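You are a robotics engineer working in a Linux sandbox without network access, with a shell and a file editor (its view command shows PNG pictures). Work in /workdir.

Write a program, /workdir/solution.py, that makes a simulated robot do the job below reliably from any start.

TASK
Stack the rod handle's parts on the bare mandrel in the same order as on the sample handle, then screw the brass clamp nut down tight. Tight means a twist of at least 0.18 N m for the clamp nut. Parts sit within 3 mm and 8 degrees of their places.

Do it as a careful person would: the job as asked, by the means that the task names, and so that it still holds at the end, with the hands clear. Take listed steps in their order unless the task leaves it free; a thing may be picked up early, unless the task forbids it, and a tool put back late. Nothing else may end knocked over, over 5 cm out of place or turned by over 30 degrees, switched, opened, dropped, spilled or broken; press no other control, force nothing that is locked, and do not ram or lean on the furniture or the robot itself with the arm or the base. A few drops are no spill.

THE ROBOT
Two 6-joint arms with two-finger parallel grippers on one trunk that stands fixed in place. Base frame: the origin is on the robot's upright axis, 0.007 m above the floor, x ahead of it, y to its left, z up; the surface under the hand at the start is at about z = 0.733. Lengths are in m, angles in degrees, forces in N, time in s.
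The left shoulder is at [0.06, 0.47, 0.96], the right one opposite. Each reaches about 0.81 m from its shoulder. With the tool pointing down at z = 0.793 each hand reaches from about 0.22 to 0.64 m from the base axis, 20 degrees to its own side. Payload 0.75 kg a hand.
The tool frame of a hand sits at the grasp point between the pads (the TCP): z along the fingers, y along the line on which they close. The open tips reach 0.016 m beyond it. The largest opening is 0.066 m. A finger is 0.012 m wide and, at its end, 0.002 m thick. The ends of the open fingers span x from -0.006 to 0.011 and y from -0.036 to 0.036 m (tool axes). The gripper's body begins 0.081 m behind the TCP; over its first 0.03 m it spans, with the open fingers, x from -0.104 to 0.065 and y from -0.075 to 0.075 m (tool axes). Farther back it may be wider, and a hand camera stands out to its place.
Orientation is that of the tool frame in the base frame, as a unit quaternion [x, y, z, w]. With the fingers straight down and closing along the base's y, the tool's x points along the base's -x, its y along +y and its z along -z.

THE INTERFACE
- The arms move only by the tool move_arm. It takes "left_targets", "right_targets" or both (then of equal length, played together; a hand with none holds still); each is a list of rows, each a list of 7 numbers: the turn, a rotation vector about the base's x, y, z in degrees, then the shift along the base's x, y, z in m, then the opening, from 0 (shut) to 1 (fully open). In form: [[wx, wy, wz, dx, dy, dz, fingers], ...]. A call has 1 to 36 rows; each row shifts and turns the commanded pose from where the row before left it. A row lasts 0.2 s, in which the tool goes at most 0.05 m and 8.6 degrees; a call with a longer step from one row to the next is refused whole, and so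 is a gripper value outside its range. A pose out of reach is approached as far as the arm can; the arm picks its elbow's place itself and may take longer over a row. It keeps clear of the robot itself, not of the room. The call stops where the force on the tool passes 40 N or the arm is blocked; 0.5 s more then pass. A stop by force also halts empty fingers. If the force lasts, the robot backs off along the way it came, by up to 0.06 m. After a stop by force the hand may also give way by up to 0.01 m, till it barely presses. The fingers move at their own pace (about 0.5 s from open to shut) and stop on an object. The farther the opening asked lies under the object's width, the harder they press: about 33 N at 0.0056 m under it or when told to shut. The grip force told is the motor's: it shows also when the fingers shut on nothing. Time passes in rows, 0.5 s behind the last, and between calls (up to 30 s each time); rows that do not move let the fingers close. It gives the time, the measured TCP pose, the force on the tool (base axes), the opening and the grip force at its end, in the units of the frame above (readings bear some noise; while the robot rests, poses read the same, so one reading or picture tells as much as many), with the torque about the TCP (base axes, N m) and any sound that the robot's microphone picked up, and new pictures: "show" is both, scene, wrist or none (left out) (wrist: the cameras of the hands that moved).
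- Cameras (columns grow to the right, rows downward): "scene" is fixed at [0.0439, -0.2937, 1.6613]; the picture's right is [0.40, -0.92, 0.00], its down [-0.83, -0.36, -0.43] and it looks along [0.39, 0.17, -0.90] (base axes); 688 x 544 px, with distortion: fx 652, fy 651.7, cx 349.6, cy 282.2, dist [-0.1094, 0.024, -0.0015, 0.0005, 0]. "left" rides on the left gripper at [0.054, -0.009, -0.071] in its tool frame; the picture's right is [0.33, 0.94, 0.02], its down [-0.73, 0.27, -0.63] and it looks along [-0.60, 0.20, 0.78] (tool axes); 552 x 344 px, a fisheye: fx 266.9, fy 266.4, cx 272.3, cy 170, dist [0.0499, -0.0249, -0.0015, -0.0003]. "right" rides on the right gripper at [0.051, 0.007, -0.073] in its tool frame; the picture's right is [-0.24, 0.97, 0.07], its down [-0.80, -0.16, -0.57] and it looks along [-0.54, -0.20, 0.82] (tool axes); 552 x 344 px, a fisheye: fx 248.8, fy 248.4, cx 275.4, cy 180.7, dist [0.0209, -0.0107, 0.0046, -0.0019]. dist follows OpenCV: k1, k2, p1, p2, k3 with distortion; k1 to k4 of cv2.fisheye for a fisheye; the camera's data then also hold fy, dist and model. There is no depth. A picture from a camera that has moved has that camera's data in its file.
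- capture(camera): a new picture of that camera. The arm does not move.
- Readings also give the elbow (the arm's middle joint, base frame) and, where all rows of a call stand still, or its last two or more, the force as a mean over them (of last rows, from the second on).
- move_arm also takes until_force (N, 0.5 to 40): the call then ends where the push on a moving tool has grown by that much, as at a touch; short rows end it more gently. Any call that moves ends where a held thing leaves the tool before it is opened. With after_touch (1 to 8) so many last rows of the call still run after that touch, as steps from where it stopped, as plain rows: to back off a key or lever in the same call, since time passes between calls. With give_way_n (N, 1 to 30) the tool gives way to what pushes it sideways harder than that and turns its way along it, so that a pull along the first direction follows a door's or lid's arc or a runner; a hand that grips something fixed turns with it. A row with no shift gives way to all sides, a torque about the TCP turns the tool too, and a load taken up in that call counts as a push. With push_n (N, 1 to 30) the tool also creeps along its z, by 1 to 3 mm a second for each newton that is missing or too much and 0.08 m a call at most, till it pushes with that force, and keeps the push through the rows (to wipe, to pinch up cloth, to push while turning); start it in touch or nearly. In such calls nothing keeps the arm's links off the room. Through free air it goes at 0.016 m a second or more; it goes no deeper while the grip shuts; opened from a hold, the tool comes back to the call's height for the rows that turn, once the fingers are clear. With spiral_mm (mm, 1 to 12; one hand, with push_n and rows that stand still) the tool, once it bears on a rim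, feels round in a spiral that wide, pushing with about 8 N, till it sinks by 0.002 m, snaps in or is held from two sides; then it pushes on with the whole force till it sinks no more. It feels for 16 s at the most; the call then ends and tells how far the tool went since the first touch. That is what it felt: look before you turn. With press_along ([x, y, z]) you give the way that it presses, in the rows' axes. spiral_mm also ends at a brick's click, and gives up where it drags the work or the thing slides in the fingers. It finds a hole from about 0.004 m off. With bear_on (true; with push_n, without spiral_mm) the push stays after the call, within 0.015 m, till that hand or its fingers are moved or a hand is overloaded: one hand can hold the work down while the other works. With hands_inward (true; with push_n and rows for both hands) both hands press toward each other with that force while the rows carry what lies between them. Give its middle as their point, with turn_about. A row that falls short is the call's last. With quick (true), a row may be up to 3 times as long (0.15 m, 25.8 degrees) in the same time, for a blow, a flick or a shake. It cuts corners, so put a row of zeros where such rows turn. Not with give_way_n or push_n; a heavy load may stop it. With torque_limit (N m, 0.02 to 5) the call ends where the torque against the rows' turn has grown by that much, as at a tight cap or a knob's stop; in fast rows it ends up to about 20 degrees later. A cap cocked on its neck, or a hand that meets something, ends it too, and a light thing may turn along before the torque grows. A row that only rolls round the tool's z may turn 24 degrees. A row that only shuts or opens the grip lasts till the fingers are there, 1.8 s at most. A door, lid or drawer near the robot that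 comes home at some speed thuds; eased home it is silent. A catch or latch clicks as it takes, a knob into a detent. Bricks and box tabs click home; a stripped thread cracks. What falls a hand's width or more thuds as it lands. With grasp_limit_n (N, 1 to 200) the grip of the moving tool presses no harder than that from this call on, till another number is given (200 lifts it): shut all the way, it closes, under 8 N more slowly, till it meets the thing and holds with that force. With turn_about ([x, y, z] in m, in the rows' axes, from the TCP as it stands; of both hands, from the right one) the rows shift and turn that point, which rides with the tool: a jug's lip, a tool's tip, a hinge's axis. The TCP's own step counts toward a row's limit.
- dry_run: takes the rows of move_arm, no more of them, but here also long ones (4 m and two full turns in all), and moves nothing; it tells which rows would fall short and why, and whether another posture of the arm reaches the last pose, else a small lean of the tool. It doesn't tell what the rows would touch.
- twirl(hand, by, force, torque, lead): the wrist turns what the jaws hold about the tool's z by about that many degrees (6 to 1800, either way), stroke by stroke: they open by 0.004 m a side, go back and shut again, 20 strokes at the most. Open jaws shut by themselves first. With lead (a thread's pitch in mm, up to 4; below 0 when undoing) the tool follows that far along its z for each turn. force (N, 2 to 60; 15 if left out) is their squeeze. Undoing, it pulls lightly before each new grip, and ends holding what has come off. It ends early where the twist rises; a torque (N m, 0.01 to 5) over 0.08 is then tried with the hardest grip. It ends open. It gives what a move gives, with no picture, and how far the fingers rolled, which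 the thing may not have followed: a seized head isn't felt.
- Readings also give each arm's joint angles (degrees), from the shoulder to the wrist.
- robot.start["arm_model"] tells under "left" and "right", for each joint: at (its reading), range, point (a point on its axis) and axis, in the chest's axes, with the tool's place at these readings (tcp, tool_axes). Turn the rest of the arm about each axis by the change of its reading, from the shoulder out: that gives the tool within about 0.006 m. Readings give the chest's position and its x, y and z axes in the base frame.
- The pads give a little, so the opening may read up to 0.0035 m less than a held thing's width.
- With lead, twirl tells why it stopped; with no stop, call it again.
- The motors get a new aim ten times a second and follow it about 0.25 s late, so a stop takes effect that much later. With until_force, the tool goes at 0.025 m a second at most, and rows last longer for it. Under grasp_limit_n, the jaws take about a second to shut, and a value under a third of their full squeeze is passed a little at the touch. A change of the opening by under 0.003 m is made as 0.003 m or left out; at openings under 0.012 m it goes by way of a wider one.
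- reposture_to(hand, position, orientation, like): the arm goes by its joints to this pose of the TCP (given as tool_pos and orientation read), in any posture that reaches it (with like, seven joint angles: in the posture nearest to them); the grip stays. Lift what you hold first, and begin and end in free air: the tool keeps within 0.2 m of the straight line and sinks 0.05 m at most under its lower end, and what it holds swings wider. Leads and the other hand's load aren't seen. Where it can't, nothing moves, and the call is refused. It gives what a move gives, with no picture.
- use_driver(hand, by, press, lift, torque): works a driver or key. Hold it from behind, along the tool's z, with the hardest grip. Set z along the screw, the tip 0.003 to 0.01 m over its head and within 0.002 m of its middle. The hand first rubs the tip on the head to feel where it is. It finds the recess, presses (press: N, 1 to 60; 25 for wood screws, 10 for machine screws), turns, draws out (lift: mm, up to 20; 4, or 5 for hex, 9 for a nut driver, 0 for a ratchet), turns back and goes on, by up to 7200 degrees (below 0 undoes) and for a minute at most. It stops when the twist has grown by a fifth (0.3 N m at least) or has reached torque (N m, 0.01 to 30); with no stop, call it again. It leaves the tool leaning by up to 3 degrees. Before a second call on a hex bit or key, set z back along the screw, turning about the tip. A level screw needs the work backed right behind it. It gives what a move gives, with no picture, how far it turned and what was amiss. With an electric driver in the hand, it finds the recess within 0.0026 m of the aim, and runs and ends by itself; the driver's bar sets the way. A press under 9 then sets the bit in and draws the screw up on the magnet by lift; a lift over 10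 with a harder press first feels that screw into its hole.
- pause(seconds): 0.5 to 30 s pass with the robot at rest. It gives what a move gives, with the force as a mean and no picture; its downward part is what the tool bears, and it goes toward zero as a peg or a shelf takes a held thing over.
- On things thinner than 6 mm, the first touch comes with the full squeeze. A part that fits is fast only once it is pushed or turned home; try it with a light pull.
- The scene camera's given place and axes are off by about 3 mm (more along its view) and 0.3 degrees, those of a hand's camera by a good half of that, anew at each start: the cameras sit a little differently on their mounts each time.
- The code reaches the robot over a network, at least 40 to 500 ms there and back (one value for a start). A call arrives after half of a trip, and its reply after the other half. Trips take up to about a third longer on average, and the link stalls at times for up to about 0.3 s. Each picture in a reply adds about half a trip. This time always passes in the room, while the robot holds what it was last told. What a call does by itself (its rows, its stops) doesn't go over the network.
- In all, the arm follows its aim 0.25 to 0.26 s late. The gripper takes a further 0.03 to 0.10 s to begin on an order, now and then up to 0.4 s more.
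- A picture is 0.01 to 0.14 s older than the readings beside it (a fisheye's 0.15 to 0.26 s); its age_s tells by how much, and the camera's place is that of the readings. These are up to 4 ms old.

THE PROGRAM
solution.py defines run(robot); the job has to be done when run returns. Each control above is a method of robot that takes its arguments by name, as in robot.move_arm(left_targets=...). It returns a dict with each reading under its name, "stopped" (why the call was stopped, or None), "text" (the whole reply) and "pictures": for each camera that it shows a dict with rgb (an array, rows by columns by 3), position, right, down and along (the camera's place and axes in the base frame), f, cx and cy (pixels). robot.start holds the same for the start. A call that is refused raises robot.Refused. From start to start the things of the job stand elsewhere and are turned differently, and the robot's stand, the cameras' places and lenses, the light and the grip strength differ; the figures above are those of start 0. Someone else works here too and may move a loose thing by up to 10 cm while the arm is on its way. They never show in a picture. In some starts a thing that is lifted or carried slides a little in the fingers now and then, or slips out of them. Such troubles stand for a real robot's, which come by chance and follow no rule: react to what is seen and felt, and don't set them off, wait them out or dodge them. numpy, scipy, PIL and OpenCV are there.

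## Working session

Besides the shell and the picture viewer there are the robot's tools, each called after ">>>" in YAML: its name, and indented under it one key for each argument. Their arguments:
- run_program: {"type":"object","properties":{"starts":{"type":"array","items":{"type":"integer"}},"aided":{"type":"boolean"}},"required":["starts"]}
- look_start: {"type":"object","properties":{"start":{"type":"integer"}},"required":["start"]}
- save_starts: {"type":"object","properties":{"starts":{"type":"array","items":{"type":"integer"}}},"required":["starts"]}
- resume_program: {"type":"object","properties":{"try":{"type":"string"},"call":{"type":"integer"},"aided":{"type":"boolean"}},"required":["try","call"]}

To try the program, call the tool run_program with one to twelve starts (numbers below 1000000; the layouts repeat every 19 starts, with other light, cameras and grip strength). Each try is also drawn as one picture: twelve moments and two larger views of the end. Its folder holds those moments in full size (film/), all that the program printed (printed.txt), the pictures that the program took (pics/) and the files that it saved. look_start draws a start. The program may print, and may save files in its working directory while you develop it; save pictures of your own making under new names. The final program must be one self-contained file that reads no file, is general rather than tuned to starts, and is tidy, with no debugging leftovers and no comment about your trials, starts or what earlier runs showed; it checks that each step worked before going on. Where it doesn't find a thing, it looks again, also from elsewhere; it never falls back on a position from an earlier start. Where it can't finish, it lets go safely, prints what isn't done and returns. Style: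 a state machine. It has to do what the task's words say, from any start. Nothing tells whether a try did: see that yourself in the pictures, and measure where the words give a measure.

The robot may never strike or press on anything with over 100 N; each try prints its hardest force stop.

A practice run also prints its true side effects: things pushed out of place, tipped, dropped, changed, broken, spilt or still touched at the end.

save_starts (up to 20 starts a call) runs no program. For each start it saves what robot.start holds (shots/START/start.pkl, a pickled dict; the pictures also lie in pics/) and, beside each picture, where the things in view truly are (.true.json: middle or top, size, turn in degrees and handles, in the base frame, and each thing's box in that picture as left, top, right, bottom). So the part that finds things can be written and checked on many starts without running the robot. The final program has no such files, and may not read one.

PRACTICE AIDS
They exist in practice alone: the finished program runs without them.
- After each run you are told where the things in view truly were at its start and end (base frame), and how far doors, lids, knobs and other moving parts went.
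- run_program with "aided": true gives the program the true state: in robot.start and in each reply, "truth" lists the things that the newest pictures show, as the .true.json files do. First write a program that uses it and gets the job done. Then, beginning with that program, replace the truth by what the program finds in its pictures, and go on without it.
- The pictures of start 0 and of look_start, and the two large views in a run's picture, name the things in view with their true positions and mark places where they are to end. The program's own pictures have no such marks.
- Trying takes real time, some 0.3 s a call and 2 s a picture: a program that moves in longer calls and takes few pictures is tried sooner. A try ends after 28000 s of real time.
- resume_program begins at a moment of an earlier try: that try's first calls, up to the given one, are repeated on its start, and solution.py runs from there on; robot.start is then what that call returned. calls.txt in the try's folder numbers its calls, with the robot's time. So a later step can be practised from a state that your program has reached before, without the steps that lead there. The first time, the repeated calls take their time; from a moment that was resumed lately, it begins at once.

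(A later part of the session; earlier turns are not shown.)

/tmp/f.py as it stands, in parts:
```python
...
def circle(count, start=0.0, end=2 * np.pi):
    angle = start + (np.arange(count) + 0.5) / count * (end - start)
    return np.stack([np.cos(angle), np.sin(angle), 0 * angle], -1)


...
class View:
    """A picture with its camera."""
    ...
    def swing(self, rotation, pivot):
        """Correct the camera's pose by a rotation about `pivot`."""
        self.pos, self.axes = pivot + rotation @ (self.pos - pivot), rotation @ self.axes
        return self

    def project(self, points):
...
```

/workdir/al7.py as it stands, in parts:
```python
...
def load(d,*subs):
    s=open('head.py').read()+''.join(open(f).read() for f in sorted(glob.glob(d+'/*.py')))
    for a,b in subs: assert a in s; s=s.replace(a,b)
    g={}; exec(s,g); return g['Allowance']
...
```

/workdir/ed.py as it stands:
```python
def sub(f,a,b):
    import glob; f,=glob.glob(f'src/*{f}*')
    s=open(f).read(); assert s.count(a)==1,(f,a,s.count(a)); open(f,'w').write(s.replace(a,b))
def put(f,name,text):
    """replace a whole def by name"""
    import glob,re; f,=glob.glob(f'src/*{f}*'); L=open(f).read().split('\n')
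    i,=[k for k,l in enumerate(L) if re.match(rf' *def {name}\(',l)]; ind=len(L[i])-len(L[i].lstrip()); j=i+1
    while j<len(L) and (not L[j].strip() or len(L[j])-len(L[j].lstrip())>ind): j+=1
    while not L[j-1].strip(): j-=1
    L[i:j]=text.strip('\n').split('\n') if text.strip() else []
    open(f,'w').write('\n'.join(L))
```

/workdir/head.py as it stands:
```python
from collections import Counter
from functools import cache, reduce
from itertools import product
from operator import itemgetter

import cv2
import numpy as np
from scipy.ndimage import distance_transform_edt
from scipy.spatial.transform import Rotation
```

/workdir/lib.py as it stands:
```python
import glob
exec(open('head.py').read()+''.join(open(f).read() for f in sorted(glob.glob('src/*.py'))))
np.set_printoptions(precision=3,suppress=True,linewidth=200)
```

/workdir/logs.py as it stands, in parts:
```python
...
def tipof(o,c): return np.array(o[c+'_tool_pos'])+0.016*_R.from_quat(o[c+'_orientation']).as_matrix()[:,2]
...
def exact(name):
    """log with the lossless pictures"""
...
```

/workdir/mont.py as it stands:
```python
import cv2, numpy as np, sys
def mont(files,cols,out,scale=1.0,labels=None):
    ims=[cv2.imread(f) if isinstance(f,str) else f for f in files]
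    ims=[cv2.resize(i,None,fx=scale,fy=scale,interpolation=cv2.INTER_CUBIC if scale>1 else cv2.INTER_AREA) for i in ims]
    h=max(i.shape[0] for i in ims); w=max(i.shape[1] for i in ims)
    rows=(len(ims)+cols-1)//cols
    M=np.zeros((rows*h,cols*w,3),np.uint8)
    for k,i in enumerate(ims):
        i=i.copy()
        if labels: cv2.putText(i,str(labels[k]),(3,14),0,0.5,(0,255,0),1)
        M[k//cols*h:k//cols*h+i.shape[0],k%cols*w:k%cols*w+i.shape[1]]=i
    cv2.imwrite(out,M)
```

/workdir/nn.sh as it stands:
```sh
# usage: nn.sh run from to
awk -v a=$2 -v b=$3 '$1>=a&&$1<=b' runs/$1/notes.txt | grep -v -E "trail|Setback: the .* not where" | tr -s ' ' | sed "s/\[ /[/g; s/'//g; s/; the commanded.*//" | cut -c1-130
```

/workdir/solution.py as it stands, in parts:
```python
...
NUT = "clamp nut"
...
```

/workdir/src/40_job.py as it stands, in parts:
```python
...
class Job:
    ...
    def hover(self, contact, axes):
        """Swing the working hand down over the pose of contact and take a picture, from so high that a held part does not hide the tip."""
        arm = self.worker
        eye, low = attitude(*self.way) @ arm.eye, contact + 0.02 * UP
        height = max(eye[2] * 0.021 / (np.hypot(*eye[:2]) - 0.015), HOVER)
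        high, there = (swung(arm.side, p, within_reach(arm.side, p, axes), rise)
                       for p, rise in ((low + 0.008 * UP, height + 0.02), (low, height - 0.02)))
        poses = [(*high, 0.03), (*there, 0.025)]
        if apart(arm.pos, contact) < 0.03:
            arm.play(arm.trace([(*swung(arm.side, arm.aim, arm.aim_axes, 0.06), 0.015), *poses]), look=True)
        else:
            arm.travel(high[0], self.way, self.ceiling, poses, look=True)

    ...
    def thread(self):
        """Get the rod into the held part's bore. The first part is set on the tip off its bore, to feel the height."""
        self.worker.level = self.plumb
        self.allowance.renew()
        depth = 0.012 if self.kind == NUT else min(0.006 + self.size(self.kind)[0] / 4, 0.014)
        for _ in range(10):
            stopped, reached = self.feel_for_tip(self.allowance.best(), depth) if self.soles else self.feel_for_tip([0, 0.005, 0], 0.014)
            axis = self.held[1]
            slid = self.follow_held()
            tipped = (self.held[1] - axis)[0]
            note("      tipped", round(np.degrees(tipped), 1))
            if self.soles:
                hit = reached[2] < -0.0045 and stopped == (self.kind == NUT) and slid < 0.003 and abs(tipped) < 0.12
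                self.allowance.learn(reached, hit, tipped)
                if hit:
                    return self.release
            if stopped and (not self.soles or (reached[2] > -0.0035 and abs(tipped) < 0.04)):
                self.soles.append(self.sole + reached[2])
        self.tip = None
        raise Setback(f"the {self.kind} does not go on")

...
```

>>> run_program:
  starts: [130,122,126,128]
  aided: true

```text
start 130: the program ran to its end; ended at 1522 s after 926 calls; force stops 0; side effects: none; picture: runs/057_start130/film.png
truly, at the start (base frame, m): mandrel stand middle [0.402, 0.064, 0.85], turned 85.0 degrees; butt ring middle [0.269, -0.092, 0.737], turned -86.0 degrees; trim ring middle [0.294, 0.08, 0.734], turned -100.0 degrees; long cork grip middle [0.389, -0.055, 0.754], turned 115.0 degrees; burl ring middle [0.237, -0.131, 0.736], turned -174.0 degrees; trim ring middle [0.248, 0.05, 0.734], turned 156.0 degrees; rod reel seat middle [0.375, -0.172, 0.76], turned 75.0 degrees; trim ring middle [0.242, -0.204, 0.734], turned -121.0 degrees; short cork grip middle [0.274, 0.166, 0.743], turned 171.0 degrees; burl ring middle [0.36, 0.221, 0.736], turned -115.0 degrees; winding check middle [0.296, -0.008, 0.735], turned -44.0 degrees; clamp nut middle [0.313, -0.136, 0.738], turned 36.0 degrees; lid middle [0.469, -0.029, 0.94], turned -88.0 degrees; sample rod handle middle [0.468, 0.153, 0.851], turned -100.0 degrees; water bottle middle [0.469, -0.029, 0.837], turned -88.0 degrees; soaking tub middle [0.538, -0.154, 0.766], turned -96.0 degrees
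truly, at the end (base frame, m): mandrel stand middle [0.402, 0.066, 0.85], turned 79.0 degrees; butt ring middle [0.402, 0.066, 0.759], turned 161.0 degrees; trim ring middle [0.402, 0.066, 0.77], turned -146.0 degrees; long cork grip middle [0.402, 0.066, 0.797], turned 64.0 degrees; burl ring middle [0.402, 0.066, 0.939], turned 89.0 degrees; trim ring middle [0.402, 0.066, 0.837], turned -21.0 degrees; rod reel seat middle [0.402, 0.066, 0.87], turned 176.0 degrees; trim ring middle [0.402, 0.066, 0.903], turned -136.0 degrees; short cork grip middle [0.402, 0.066, 0.92], turned 83.0 degrees; burl ring middle [0.402, 0.066, 0.827], turned -142.0 degrees; winding check middle [0.402, 0.066, 0.95], turned 5.0 degrees; clamp nut middle [0.402, 0.066, 0.962], turned 142.0 degrees; take-up spool middle [0.462, -0.667, 0.814], turned -27.0 degrees; motor shaft middle [0.483, -0.625, 0.814], turned to -0.0 degrees (shut 0.0, open 360.0); power switch middle [0.537, -0.485, 0.833], turned to 12.0 degrees (shut -12.0, open 12.0); jog button middle [0.538, -0.484, 0.806], slid to -0.0 (shut 0.0, open 0.004)
truly, parts that move: power switch turns from -12 (shut) to 12 (open) degrees: 12 at the start, 12 to 12 on the way, 12 at the end; speed dial turns from 0 (shut) to 240 (open) degrees: 0 at the start, 0 to 0 on the way, 0 at the end; drag knob turns from 0 (shut) to 240 (open) degrees: 120 at the start, 120 to 120 on the way, 120 at the end; jog button slides from 0 (shut) to 4 (open) mm: -0 at the start, -0 to -0 on the way, -0 at the end; run switch turns from -22 (shut) to 22 (open) degrees: -22 at the start, -22 to -22 on the way, -22 at the end; motor shaft turns from 0 (shut) to 360 (open) degrees: -0 at the start, -0 to -0 on the way, -0 at the end
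465 Setback: the blue ring sits askew in the fingers
924 tighten [0.0, 0.13, 0.14, 0.19, 0.2, 0.21, 0.28, 0.3, 0.3] -13.6
924 The nut took a twist of 0.30 N m.
926 Done: the handle is stacked and the nut is tight.

start 122: the program ran to its end; ended at 1949 s after 1086 calls; force stops 0; side effects: none; picture: runs/057_start122/film.png
truly, at the start (base frame, m): mandrel stand middle [0.395, 0.076, 0.85], turned 86.0 degrees; butt ring middle [0.476, -0.077, 0.744], turned 31.0 degrees; trim ring middle [0.314, 0.173, 0.741], turned -132.0 degrees; long cork grip middle [0.324, -0.087, 0.76], turned 26.0 degrees; burl ring middle [0.394, -0.083, 0.743], turned 105.0 degrees; trim ring middle [0.455, -0.21, 0.741], turned 130.0 degrees; rod reel seat middle [0.455, 0.022, 0.766], turned 110.0 degrees; trim ring middle [0.412, -0.107, 0.741], turned 105.0 degrees; short cork grip middle [0.289, 0.217, 0.75], turned -99.0 degrees; burl ring middle [0.295, -0.055, 0.743], turned -173.0 degrees; winding check middle [0.279, 0.123, 0.742], turned -84.0 degrees; clamp nut middle [0.285, 0.02, 0.745], turned 179.0 degrees; lid middle [0.51, 0.066, 0.948], turned -77.0 degrees; soaking tub middle [0.573, -0.095, 0.774], turned -89.0 degrees; water bottle middle [0.51, 0.066, 0.844], turned -77.0 degrees; power switch middle [0.618, -0.423, 0.84], turned to 12.0 degrees (shut -12.0, open 12.0)
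truly, at the end (base frame, m): mandrel stand middle [0.392, 0.073, 0.85], turned 67.0 degrees; butt ring middle [0.392, 0.073, 0.765], turned -53.0 degrees; trim ring middle [0.391, 0.073, 0.775], turned -124.0 degrees; long cork grip middle [0.392, 0.072, 0.801], turned 124.0 degrees; burl ring middle [0.392, 0.072, 0.934], turned -177.0 degrees; trim ring middle [0.392, 0.073, 0.838], turned -127.0 degrees; rod reel seat middle [0.392, 0.072, 0.87], turned -116.0 degrees; trim ring middle [0.392, 0.072, 0.901], turned 78.0 degrees; short cork grip middle [0.392, 0.072, 0.917], turned -55.0 degrees; burl ring middle [0.392, 0.072, 0.829], turned 168.0 degrees; winding check middle [0.392, 0.072, 0.945], turned -30.0 degrees; clamp nut middle [0.392, 0.073, 0.956], turned -47.0 degrees; take-up spool middle [0.568, -0.613, 0.822], turned -19.0 degrees; motor shaft middle [0.583, -0.569, 0.822], turned to -0.0 degrees (shut 0.0, open 360.0)
truly, parts that move: power switch turns from -12 (shut) to 12 (open) degrees: 12 at the start, 12 to 12 on the way, 12 at the end; jog button slides from 0 (shut) to 4 (open) mm: -0 at the start, -0 to -0 on the way, -0 at the end; motor shaft turns from 0 (shut) to 360 (open) degrees: -0 at the start, -0 to -0 on the way, -0 at the end
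162 Setback: stopped in row 7 (left hand): the arm was blocked; the commanded pose 
187 Setback: the fingers do not get round the butt ring
255 Setback: the long cork is not where it was
1054 tighten [0.0, 0.12, 0.09, 0.13, 0.14, 0.15, 0.16, 0.17, 0.23, 0.23, 0.26, 0.2, 0.18, 0.13, 0.1, 0.15, 0.26] -12.8
1084 tighten [0.0, 0.25, 0.16, 0.29, 0.31, 0.27] -12.9
1084 The nut took a twist of 0.31 N m.
1086 Done: the handle is stacked and the nut is tight.

start 126: the program ran to its end; ended at 1629 s after 863 calls; force stops 0; side effects: none; picture: runs/057_start126/film.png
truly, at the start (base frame, m): mandrel stand middle [0.371, 0.054, 0.848], turned -99.0 degrees; butt ring middle [0.437, -0.16, 0.738], turned 91.0 degrees; trim ring middle [0.286, 0.102, 0.735], turned 51.0 degrees; long cork grip middle [0.359, -0.196, 0.755], turned 61.0 degrees; burl ring middle [0.367, -0.143, 0.737], turned -86.0 degrees; trim ring middle [0.341, 0.226, 0.735], turned -28.0 degrees; rod reel seat middle [0.417, -0.208, 0.76], turned -5.0 degrees; trim ring middle [0.458, -0.087, 0.735], turned -144.0 degrees; short cork grip middle [0.445, 0.194, 0.744], turned -88.0 degrees; burl ring middle [0.346, 0.159, 0.737], turned -75.0 degrees; winding check middle [0.312, -0.09, 0.736], turned 30.0 degrees; clamp nut middle [0.381, -0.089, 0.739], turned -28.0 degrees; sample rod handle middle [0.532, 0.16, 0.849], turned -122.0 degrees; lid middle [0.615, 0.04, 0.942], turned -72.0 degrees; water bottle middle [0.615, 0.04, 0.838], turned -72.0 degrees; spooler plug middle [0.629, 0.122, 0.793], turned -95.0 degrees
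truly, at the end (base frame, m): mandrel stand middle [0.374, 0.055, 0.848], turned -104.0 degrees; butt ring middle [0.374, 0.055, 0.759], turned -116.0 degrees; trim ring middle [0.374, 0.055, 0.77], turned 61.0 degrees; long cork grip middle [0.373, 0.055, 0.797], turned -32.0 degrees; burl ring middle [0.374, 0.055, 0.935], turned 133.0 degrees; trim ring middle [0.374, 0.055, 0.835], turned -3.0 degrees; rod reel seat middle [0.374, 0.055, 0.868], turned -64.0 degrees; trim ring middle [0.373, 0.055, 0.901], turned 2.0 degrees; short cork grip middle [0.373, 0.055, 0.917], turned -80.0 degrees; burl ring middle [0.373, 0.055, 0.826], turned -1.0 degrees; winding check middle [0.373, 0.055, 0.946], turned -20.0 degrees; clamp nut middle [0.374, 0.055, 0.958], turned 7.0 degrees; take-up spool middle [0.535, -0.641, 0.816], turned -25.0 degrees; motor shaft middle [0.555, -0.598, 0.816], turned to -0.0 degrees (shut 0.0, open 360.0)
truly, parts that move: power switch turns from -12 (shut) to 12 (open) degrees: 12 at the start, 12 to 12 on the way, 12 at the end; speed dial turns from 0 (shut) to 240 (open) degrees: 0 at the start, 0 to 0 on the way, 0 at the end; motor shaft turns from 0 (shut) to 360 (open) degrees: -0 at the start, -0 to -0 on the way, -0 at the end
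861 tighten [0.0, 0.13, 0.14, 0.15, 0.17, 0.22, 0.29, 0.28, 0.3] -17.5
861 The nut took a twist of 0.30 N m.
863 Done: the handle is stacked and the nut is tight.

start 128: the program ran to its end; ended at 1667 s after 976 calls; force stops 0; side effects: none; picture: runs/057_start128/film.png
truly, at the start (base frame, m): mandrel stand middle [0.372, 0.097, 0.856], turned -68.0 degrees; butt ring middle [0.49, 0.124, 0.748], turned -50.0 degrees; trim ring middle [0.328, 0.195, 0.745], turned 110.0 degrees; long cork grip middle [0.336, -0.102, 0.764], turned -143.0 degrees; burl ring middle [0.383, -0.061, 0.747], turned -5.0 degrees; trim ring middle [0.39, -0.18, 0.745], turned 51.0 degrees; rod reel seat middle [0.257, -0.074, 0.77], turned -174.0 degrees; trim ring middle [0.341, -0.248, 0.745], turned -143.0 degrees; short cork grip middle [0.358, -0.011, 0.754], turned -43.0 degrees; burl ring middle [0.284, -0.021, 0.747], turned -102.0 degrees; winding check middle [0.292, 0.166, 0.746], turned -174.0 degrees; clamp nut middle [0.423, -0.01, 0.749], turned 143.0 degrees; lid middle [0.492, 0.039, 0.951], turned -75.0 degrees; soaking tub middle [0.547, -0.093, 0.779], turned -88.0 degrees; water bottle middle [0.492, 0.039, 0.848], turned -75.0 degrees; sample rod handle middle [0.4, 0.201, 0.858], turned -88.0 degrees
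truly, at the end (base frame, m): mandrel stand middle [0.377, 0.098, 0.856], turned -76.0 degrees; butt ring middle [0.377, 0.098, 0.769], turned -179.0 degrees; trim ring middle [0.377, 0.098, 0.908], turned 180.0 degrees; long cork grip middle [0.377, 0.098, 0.806], turned 3.0 degrees; burl ring middle [0.377, 0.098, 0.943], turned -158.0 degrees; trim ring middle [0.377, 0.098, 0.844], turned -63.0 degrees; rod reel seat middle [0.377, 0.098, 0.876], turned -151.0 degrees; trim ring middle [0.377, 0.098, 0.779], turned 169.0 degrees; short cork grip middle [0.377, 0.098, 0.925], turned 28.0 degrees; burl ring middle [0.377, 0.098, 0.834], turned -42.0 degrees; winding check middle [0.377, 0.098, 0.953], turned -134.0 degrees; clamp nut middle [0.377, 0.098, 0.965], turned 135.0 degrees; take-up spool middle [0.55, -0.611, 0.825], turned -18.0 degrees; motor shaft middle [0.564, -0.567, 0.825], turned to -0.0 degrees (shut 0.0, open 360.0); power switch middle [0.596, -0.42, 0.844], turned to 12.0 degrees (shut -12.0, open 12.0)
truly, parts that move: power switch turns from -12 (shut) to 12 (open) degrees: 12 at the start, 12 to 12 on the way, 12 at the end; motor shaft turns from 0 (shut) to 360 (open) degrees: -0 at the start, -0 to -0 on the way, -0 at the end; jog button slides from 0 (shut) to 4 (open) mm: -0 at the start, -0 to -0 on the way, -0 at the end; speed dial turns from 0 (shut) to 240 (open) degrees: 0 at the start, 0 to 0 on the way, 0 at the end
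18 Setback: the butt ring cannot be reached safely
22 Setback: the butt ring is not where it was
34 Setback: the butt ring is not where it was
38 Setback: the butt ring cannot be reached safely
42 Setback: the butt ring is not where it was
47 Setback: the butt ring is not where it was
61 Setback: the butt ring is not where it was
74 Setback: the butt ring is not in sight
237 Setback: the long cork is not where it was
944 tighten [0.0, 0.11, 0.08, 0.1, 0.13, 0.13, 0.17, 0.19, 0.18, 0.23, 0.31, 0.2, 0.16, 0.17, 0.08, 0.13, 0.16] -18.3
974 tighten [0.0, 0.13, 0.22, 0.23, 0.31, 0.28] -18.7
974 The nut took a twist of 0.31 N m.
976 Done: the handle is stacked and the nut is tight.
```

```bash
cd /workdir && sh nn.sh 057_start122 14 260 | grep -v -E "kinds|clear|regain" | head -100; sed -n 160,166p runs/057_start122/calls.txt | cut -c1-260
```

```text
15 sample [450.8 199.7 741.4] 0.55 True
16 sample [451.3 198.6 741.4] 0.59 True
18 butt ring right [476.9 -70.4] [-34. 0.] 0.002 0.029
19 part [-1.2 -11.5 -120.6] dz -1 [-0.4 2.2] 1.0 0.89
19 close in 0.013 0.042
20 part [1.2 0.7 -39.1] dz -2 [-1.6 3.1] 0.98 0.9
32 touch True -1.0 [1. -0.7 -1. ] 0.93
32 off [1.1 -0.8 0. ] 1.9
33 held [-1.9 -0.7 1.2] [-1.9 1.9] 0.93 0.0255
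34 put down [342. -8.] [101. -3.] -3
54 fallen [336. -2. 741.4] 0.53
54 butt ring left [338.1 1.7] [-149. 0.] 0.019 0.029
55 part [-1.7 -14.7 -106.7] dz 2 [1.1 1.2] 0.91 0.92
55 close in 0.011 0.041
56 part [-3.7 2.3 -46. ] dz 1 [3.7 2.8] 0.96 0.95
68 touch True -3.0 [-1.8 -1.1 -1.5] 0.95
68 off [2.6 1.7 0. ] 9.2
93 touch True 0.1 [0.5 0.8 1.9] 0.98
93 off [-0. 0.6 0. ] 2.3
94 held [0.1 -1.2 -0.4] [2.9 2.8] 0.91 0.0259
96 held [-0.1 -1.1 -0. ] [-2.5 4.1] 0.83 0.0255
96 tip [0. -0.2 -0. ] [0.4 -0.6] False 0.88
107 STOPPED [1.8 5.9 0.3] drop 0.0
107 held [0.1 -1. 0.2] [0.5 -0.7] 0.87 0.0255
107 tipped -0.2
108 held [-0.1 -1.1 3.7] [-2.8 3.1] 0.87 0.0255
108 SLID [-0.3 -0.1 3.5]
108 tip [-0.9 1.1 0. ] [-0. -0.1] False 0.64
117 STOPPED [0.6 0.9 0.6] drop 0.3
117 held [-0.5 -1.1 3.8] [0.7 -0.4] 0.84 0.0255
117 tipped -0.2
118 held [-0.2 -1. 3.5] [-2. 2.6] 0.86 0.0252
118 tip [-1. 0.5 0. ] [1. -1.6] False 0.59
125 STOPPED [-0.8 0.1 0.9] drop 0.5
125 held [-0.4 -1. 4.1] [1.1 -0.4] 0.88 0.0255
125 tipped -0.7
126 held [-0.7 -1.1 3.8] [-3.1 3.5] 0.83 0.0255
126 tip [1. -0.5 -0. ] [2.3 -2.2] False 0.66
134 STOPPED [-0.3 -0.4 0.3] drop 0.8
134 held [-0.2 -0.9 4.1] [1.4 -0.8] 0.9 0.0255
134 tipped -1.3
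135 held [-0.3 -1.1 3.6] [-3.2 3.3] 0.83 0.0252
135 tip [0.6 -0.6 0. ] [1.2 -1.8] False 0.77
142 STOPPED [-2.3 0. 0.2] drop 1.0
142 held [-0.3 -1.2 4.1] [1.5 -1. ] 0.92 0.0255
142 tipped -1.3
143 held [-0.3 -1. 3.4] [-3.1 3.6] 0.81 0.0252
143 tip [0.2 -0.4 0. ] [0.4 -1.1] False 0.88
150 STOPPED [-0.9 0.1 -0.1] drop 1.1
150 held [-0.2 -1.2 3.9] [0.6 -0.5] 0.91 0.0255
150 tipped -0.8
151 held [-0.4 -1.2 3.6] [-3. 3.6] 0.82 0.0255
151 tip [-0.3 0.1 -0. ] [-0. -0.4] False 0.85
161 STOPPED [1. 0.2 -9.2] drop 1.1
161 held [0.7 -1.3 2.1] [1. -1.] 0.91 0.0266
161 tipped -0.8
162 Setback: stopped in row 7 (left hand): the arm was blocked
163 put down [282. 76.] [-49. -5.] -5
179 fallen [284. 88. 741.4] 0.55
179 butt ring left [286. 91.9] [-101. 0.] 0.012 0.023
180 lies [-3.3 -13. -117.1] 2 [0. 0. 100.] 1.0 [1.18, 1.0, 1.33, 1.14, 1.19, 1.21, 1.17, 1.86]
180 close in 0.012 0.028
181 lies [-0.9 -0.4 -53.2] 2 [0. 0. 100.] 1.0 [1.16, 1.12, 1.16, 1.07, 1.27, 1.2, 1.26, 1.86]
182 part [1.1 -1.8 -117. ] dz 2 [-0.1 1.7] 0.96 0.9
182 close in 0.012 0.027
183 part [-3.2 -0.8 -40.8] dz 1 [1.2 4.1] 1.0 0.95
187 touch True 10.1 [6.2 -5. 20. ] 0.1
187 Setback: the fingers do not get round the butt ring
191 fallen [254. 98. 741.4] 0.5
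191 butt ring left [257.2 101.7] [-134. 5.] 0.004 0.018
192 lies [-2.4 -9.1 -116.1] 2 [0. 0. 100.] 0.96 [1.1, 1.26, 1.25, 1.2, 1.2, 1.27, 1.28, 1.77]
192 close in 0.007 0.037
193 lies [-1.5 -3.2 -55. ] 1 [0. 0. 100.] 1.0 [1.35, 1.18, 1.28, 1.33, 1.32, 1.33, 1.31, 1.86]
194 part [-0.2 -1.1 -116.2] dz 2 [1.3 0.3] 0.99 0.9
194 close in 0.009 0.03
195 part [0.3 -2.2 -38.4] dz 1 [3.2 2.7] 1.0 0.96
206 touch True -2.4 [-0.8 -1.4 -1.7] 0.84
206 off [1.5 -2.1 -0.5] 4.8
207 held [-0.8 -1.3 1.3] [2.1 1.3] 0.93 0.0255
209 held [-1.1 -1.1 2. ] [-2.7 3.4] 0.88 0.0255
209 tip [0.2 -0.3 0. ] [0.2 -0.4] False 0.88
221 IN [-0.6 -0.1 -10.9] drop 1.1
221 held [0.3 -1.3 0.1] [2. -1.8] 0.84 0.0266
221 tipped -2.0
223 hangs [42.9 -42.5 -129. ] 63 0.38
223 top 0.07 0.94
225 blue ring left [314.7 177.7] [-73. 0.] 0.013 0.014
226 part [1. -15.5 -127.4] dz -9 [-1. 0.8] 1.0 0.95
226 close in 0.013 0.015
227 part [-3.4 0.8 -28.4] dz -5 [-0.7 2.3] 0.81 0.94
235 touch True 1.6 [-0.5 1. 1.8] 0.89
235 off [-0.4 0.2 0. ] 8.7
236 held [0.4 -1.2 -0.2] [0.4 1.6] 0.81 0.0244
238 held [0. -1.4 3. ] [-3.4 4.8] 0.83 0.0244
238 SLID [-0.4 -0.2 3.2]
238 tip [-0.2 0.2 -0. ] [0. 0. 0. 0.6] False 0.89
249 IN [-0.3 -0.1 -9.9] drop 1.1
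249 held [0.2 -1.2 3.1] [0.9 -1. ] 0.86 0.0244
249 tipped -0.5
251 hangs [0.8 1.2 0.4] 180 0.34
160 286.5 s move_arm
161 287.9 s move_arm
162 290.3 s move_arm
163 292.1 s move_arm
164 295.6 s move_arm
165 297.4 s move_arm
166 298.6 s move_arm
```

```bash
cd /workdir && cat > hv2.py <<'E'
import sys
from lib import *
from logs import *
from mont import mont
run=sys.argv[1]; L=exact(run); S=pickle.load(open(f'runs/{run}/snaps.pkl','rb')); ims=[];lab=[]
for i in map(int,sys.argv[2].split(',')):
    s=S[max(k for k in S if k[0]<i)]; o=L[i][2]; w=s['worker']; pos=tipof(o,w)
    v=View(o['pictures'][w]).swing(s['plumb'],pos); c=v.project(s['tip']).astype(int)
    print(i,(pos-s['tip'])*1000)
    im=cv2.resize(o['pictures'][w]['rgb'][c[1]-35:c[1]+30,c[0]-25:c[0]+25],None,fx=6,fy=6,interpolation=cv2.INTER_CUBIC)
    for p in v.project(s['tip']+circle(16)*0.003): cv2.circle(im,tuple(((p-c+[25.5,35.5])*6).astype(int).tolist()),1,(255,0,0),-1)
    ims.append(im); lab.append(str(i))
mont(ims,6,'v/a.png',1,lab)
E
python hv2.py 057_start122 96,108,118,126,143,151
```

```text
96 [-1.303  2.862 52.997]
108 [-0.581  5.146 53.397]
118 [-1.654  4.256 56.5  ]
126 [-1.864  5.52  57.896]
143 [-1.233  3.835 57.296]
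151 [-0.32   3.276 57.896]
```

View /workdir/v/a.png

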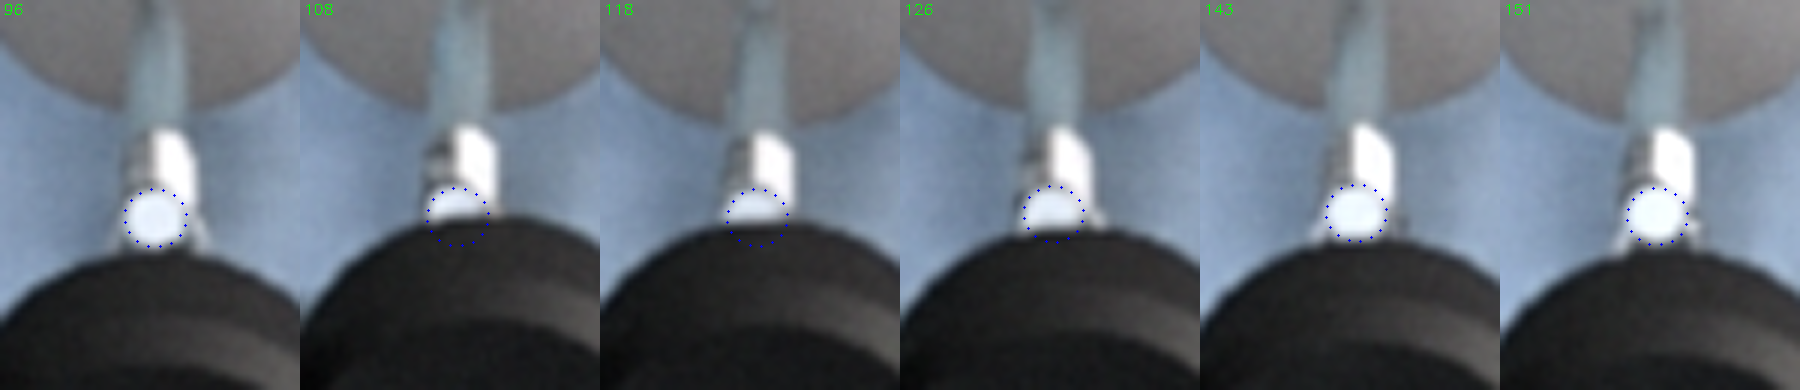

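```bash
cd /workdir && cat > e80.py <<'E'
from ed import *
sub('job','eye[2] * 0.021 /','eye[2] * 0.025 /')
sub('job','''                hit = reached[2] < -0.0045 and stopped == (self.kind == NUT) and slid < 0.003 and abs(tipped) < 0.12
''','''                deep = stopped and reached[2] < -0.0045 if self.kind == NUT else reached[2] < -0.007
                hit = deep and slid < 0.003 and abs(tipped) < 0.12
''')
E
python e80.py; grep -n "0.025 / (np.hypot\|deep" src/40_job.py; python - <<'E'
import pickle,numpy as np
np.set_printoptions(precision=1,suppress=True)
O=pickle.load(open('/workdir/al1.pkl','rb'))
for run,G in O.items():
    for g in G:
        for t in g['tries']:
            if g['kind']!='clamp nut' and not t['hit'] and t['r'][2]<-6 and t['after'] is not None: print(run,t['i'],g['kind'],t['r'],t['after']-t['before'])
E
python mkfinal.py && cp solution.py final_v4.py
```

```text
281:        height = max(eye[2] * 0.025 / (np.hypot(*eye[:2]) - 0.015), HOVER)
704:                deep = stopped and reached[2] < -0.0045 if self.kind == NUT else reached[2] < -0.007
705:                hit = deep and slid < 0.003 and abs(tipped) < 0.12
793:        self.hub = at_height((seen + self.find_nut()) / 2, carried[2] + 0.001)  # any deeper, the pads would hook under the rim
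035_start17 934 winding check [-1.5  0.3 -6.5] [ -1.5  -0.7   2.7 -10.2  -0. ]
035_start27 215 butt ring [ -0.5  -0.  -10.1] [ 0.   0.   0.  -0.5  0. ]
036_start20 358 reel seat [  1.3  -1.3 -11. ] [ 0.   0.  -0.3  0.1 -0. ]
036_start20 574 short cork [  0.7  -0.6 -11.2] [ 0.1 -0.4 -0.6  0.  -0. ]
036_start26 107 blue ring [ 1.2 -0.2 -7. ] [  0.3   0.    0.4 -10.4   0. ]
043_start49 518 burl ring [ 0.7  6.8 -9.5] [ 0.3  0.3  0.3 -2.8  0. ]
043_start49 579 burl ring [-2.3  6.6 -7.9] [ 0.1 -0.3  0.2  0.1  0. ]
043_start49 821 burl ring [-1.   4.9 -8.2] [ 0.3  0.   0.3 -0.2  0. ]
043_start49 953 burl ring [-0.   5.4 -8. ] [ 0.   0.  -0.1 -0.1  0. ]
043_start49 1164 winding check [-0.1  3.8 -8. ] [ 0.1 -0.1  0.1 -0.2 -0. ]
043_start54 99 butt ring [-0.  -1.3 -9.5] [ 1.   0.2 -1.5  0.1  0. ]
043_start54 653 short cork [-1.3 -0.1 -9. ] [ 0.  -0.2  0.   0.1  0. ]
044_start61 141 butt ring [ 0.5 -0.6 -9.2] [ 0.6 -0.1 -1.7 -1.  -0. ]
048_start73 256 long cork [-0.1  0.  -7.9] [-0.4  0.  -1.3 -6.7 -0.2]
055_start128 733 winding check [-0.4 -0.5 -7.1] [ 0.   0.1  0.1  0.2 -0. ]
1752 lines 95519 bytes; longest 155
```

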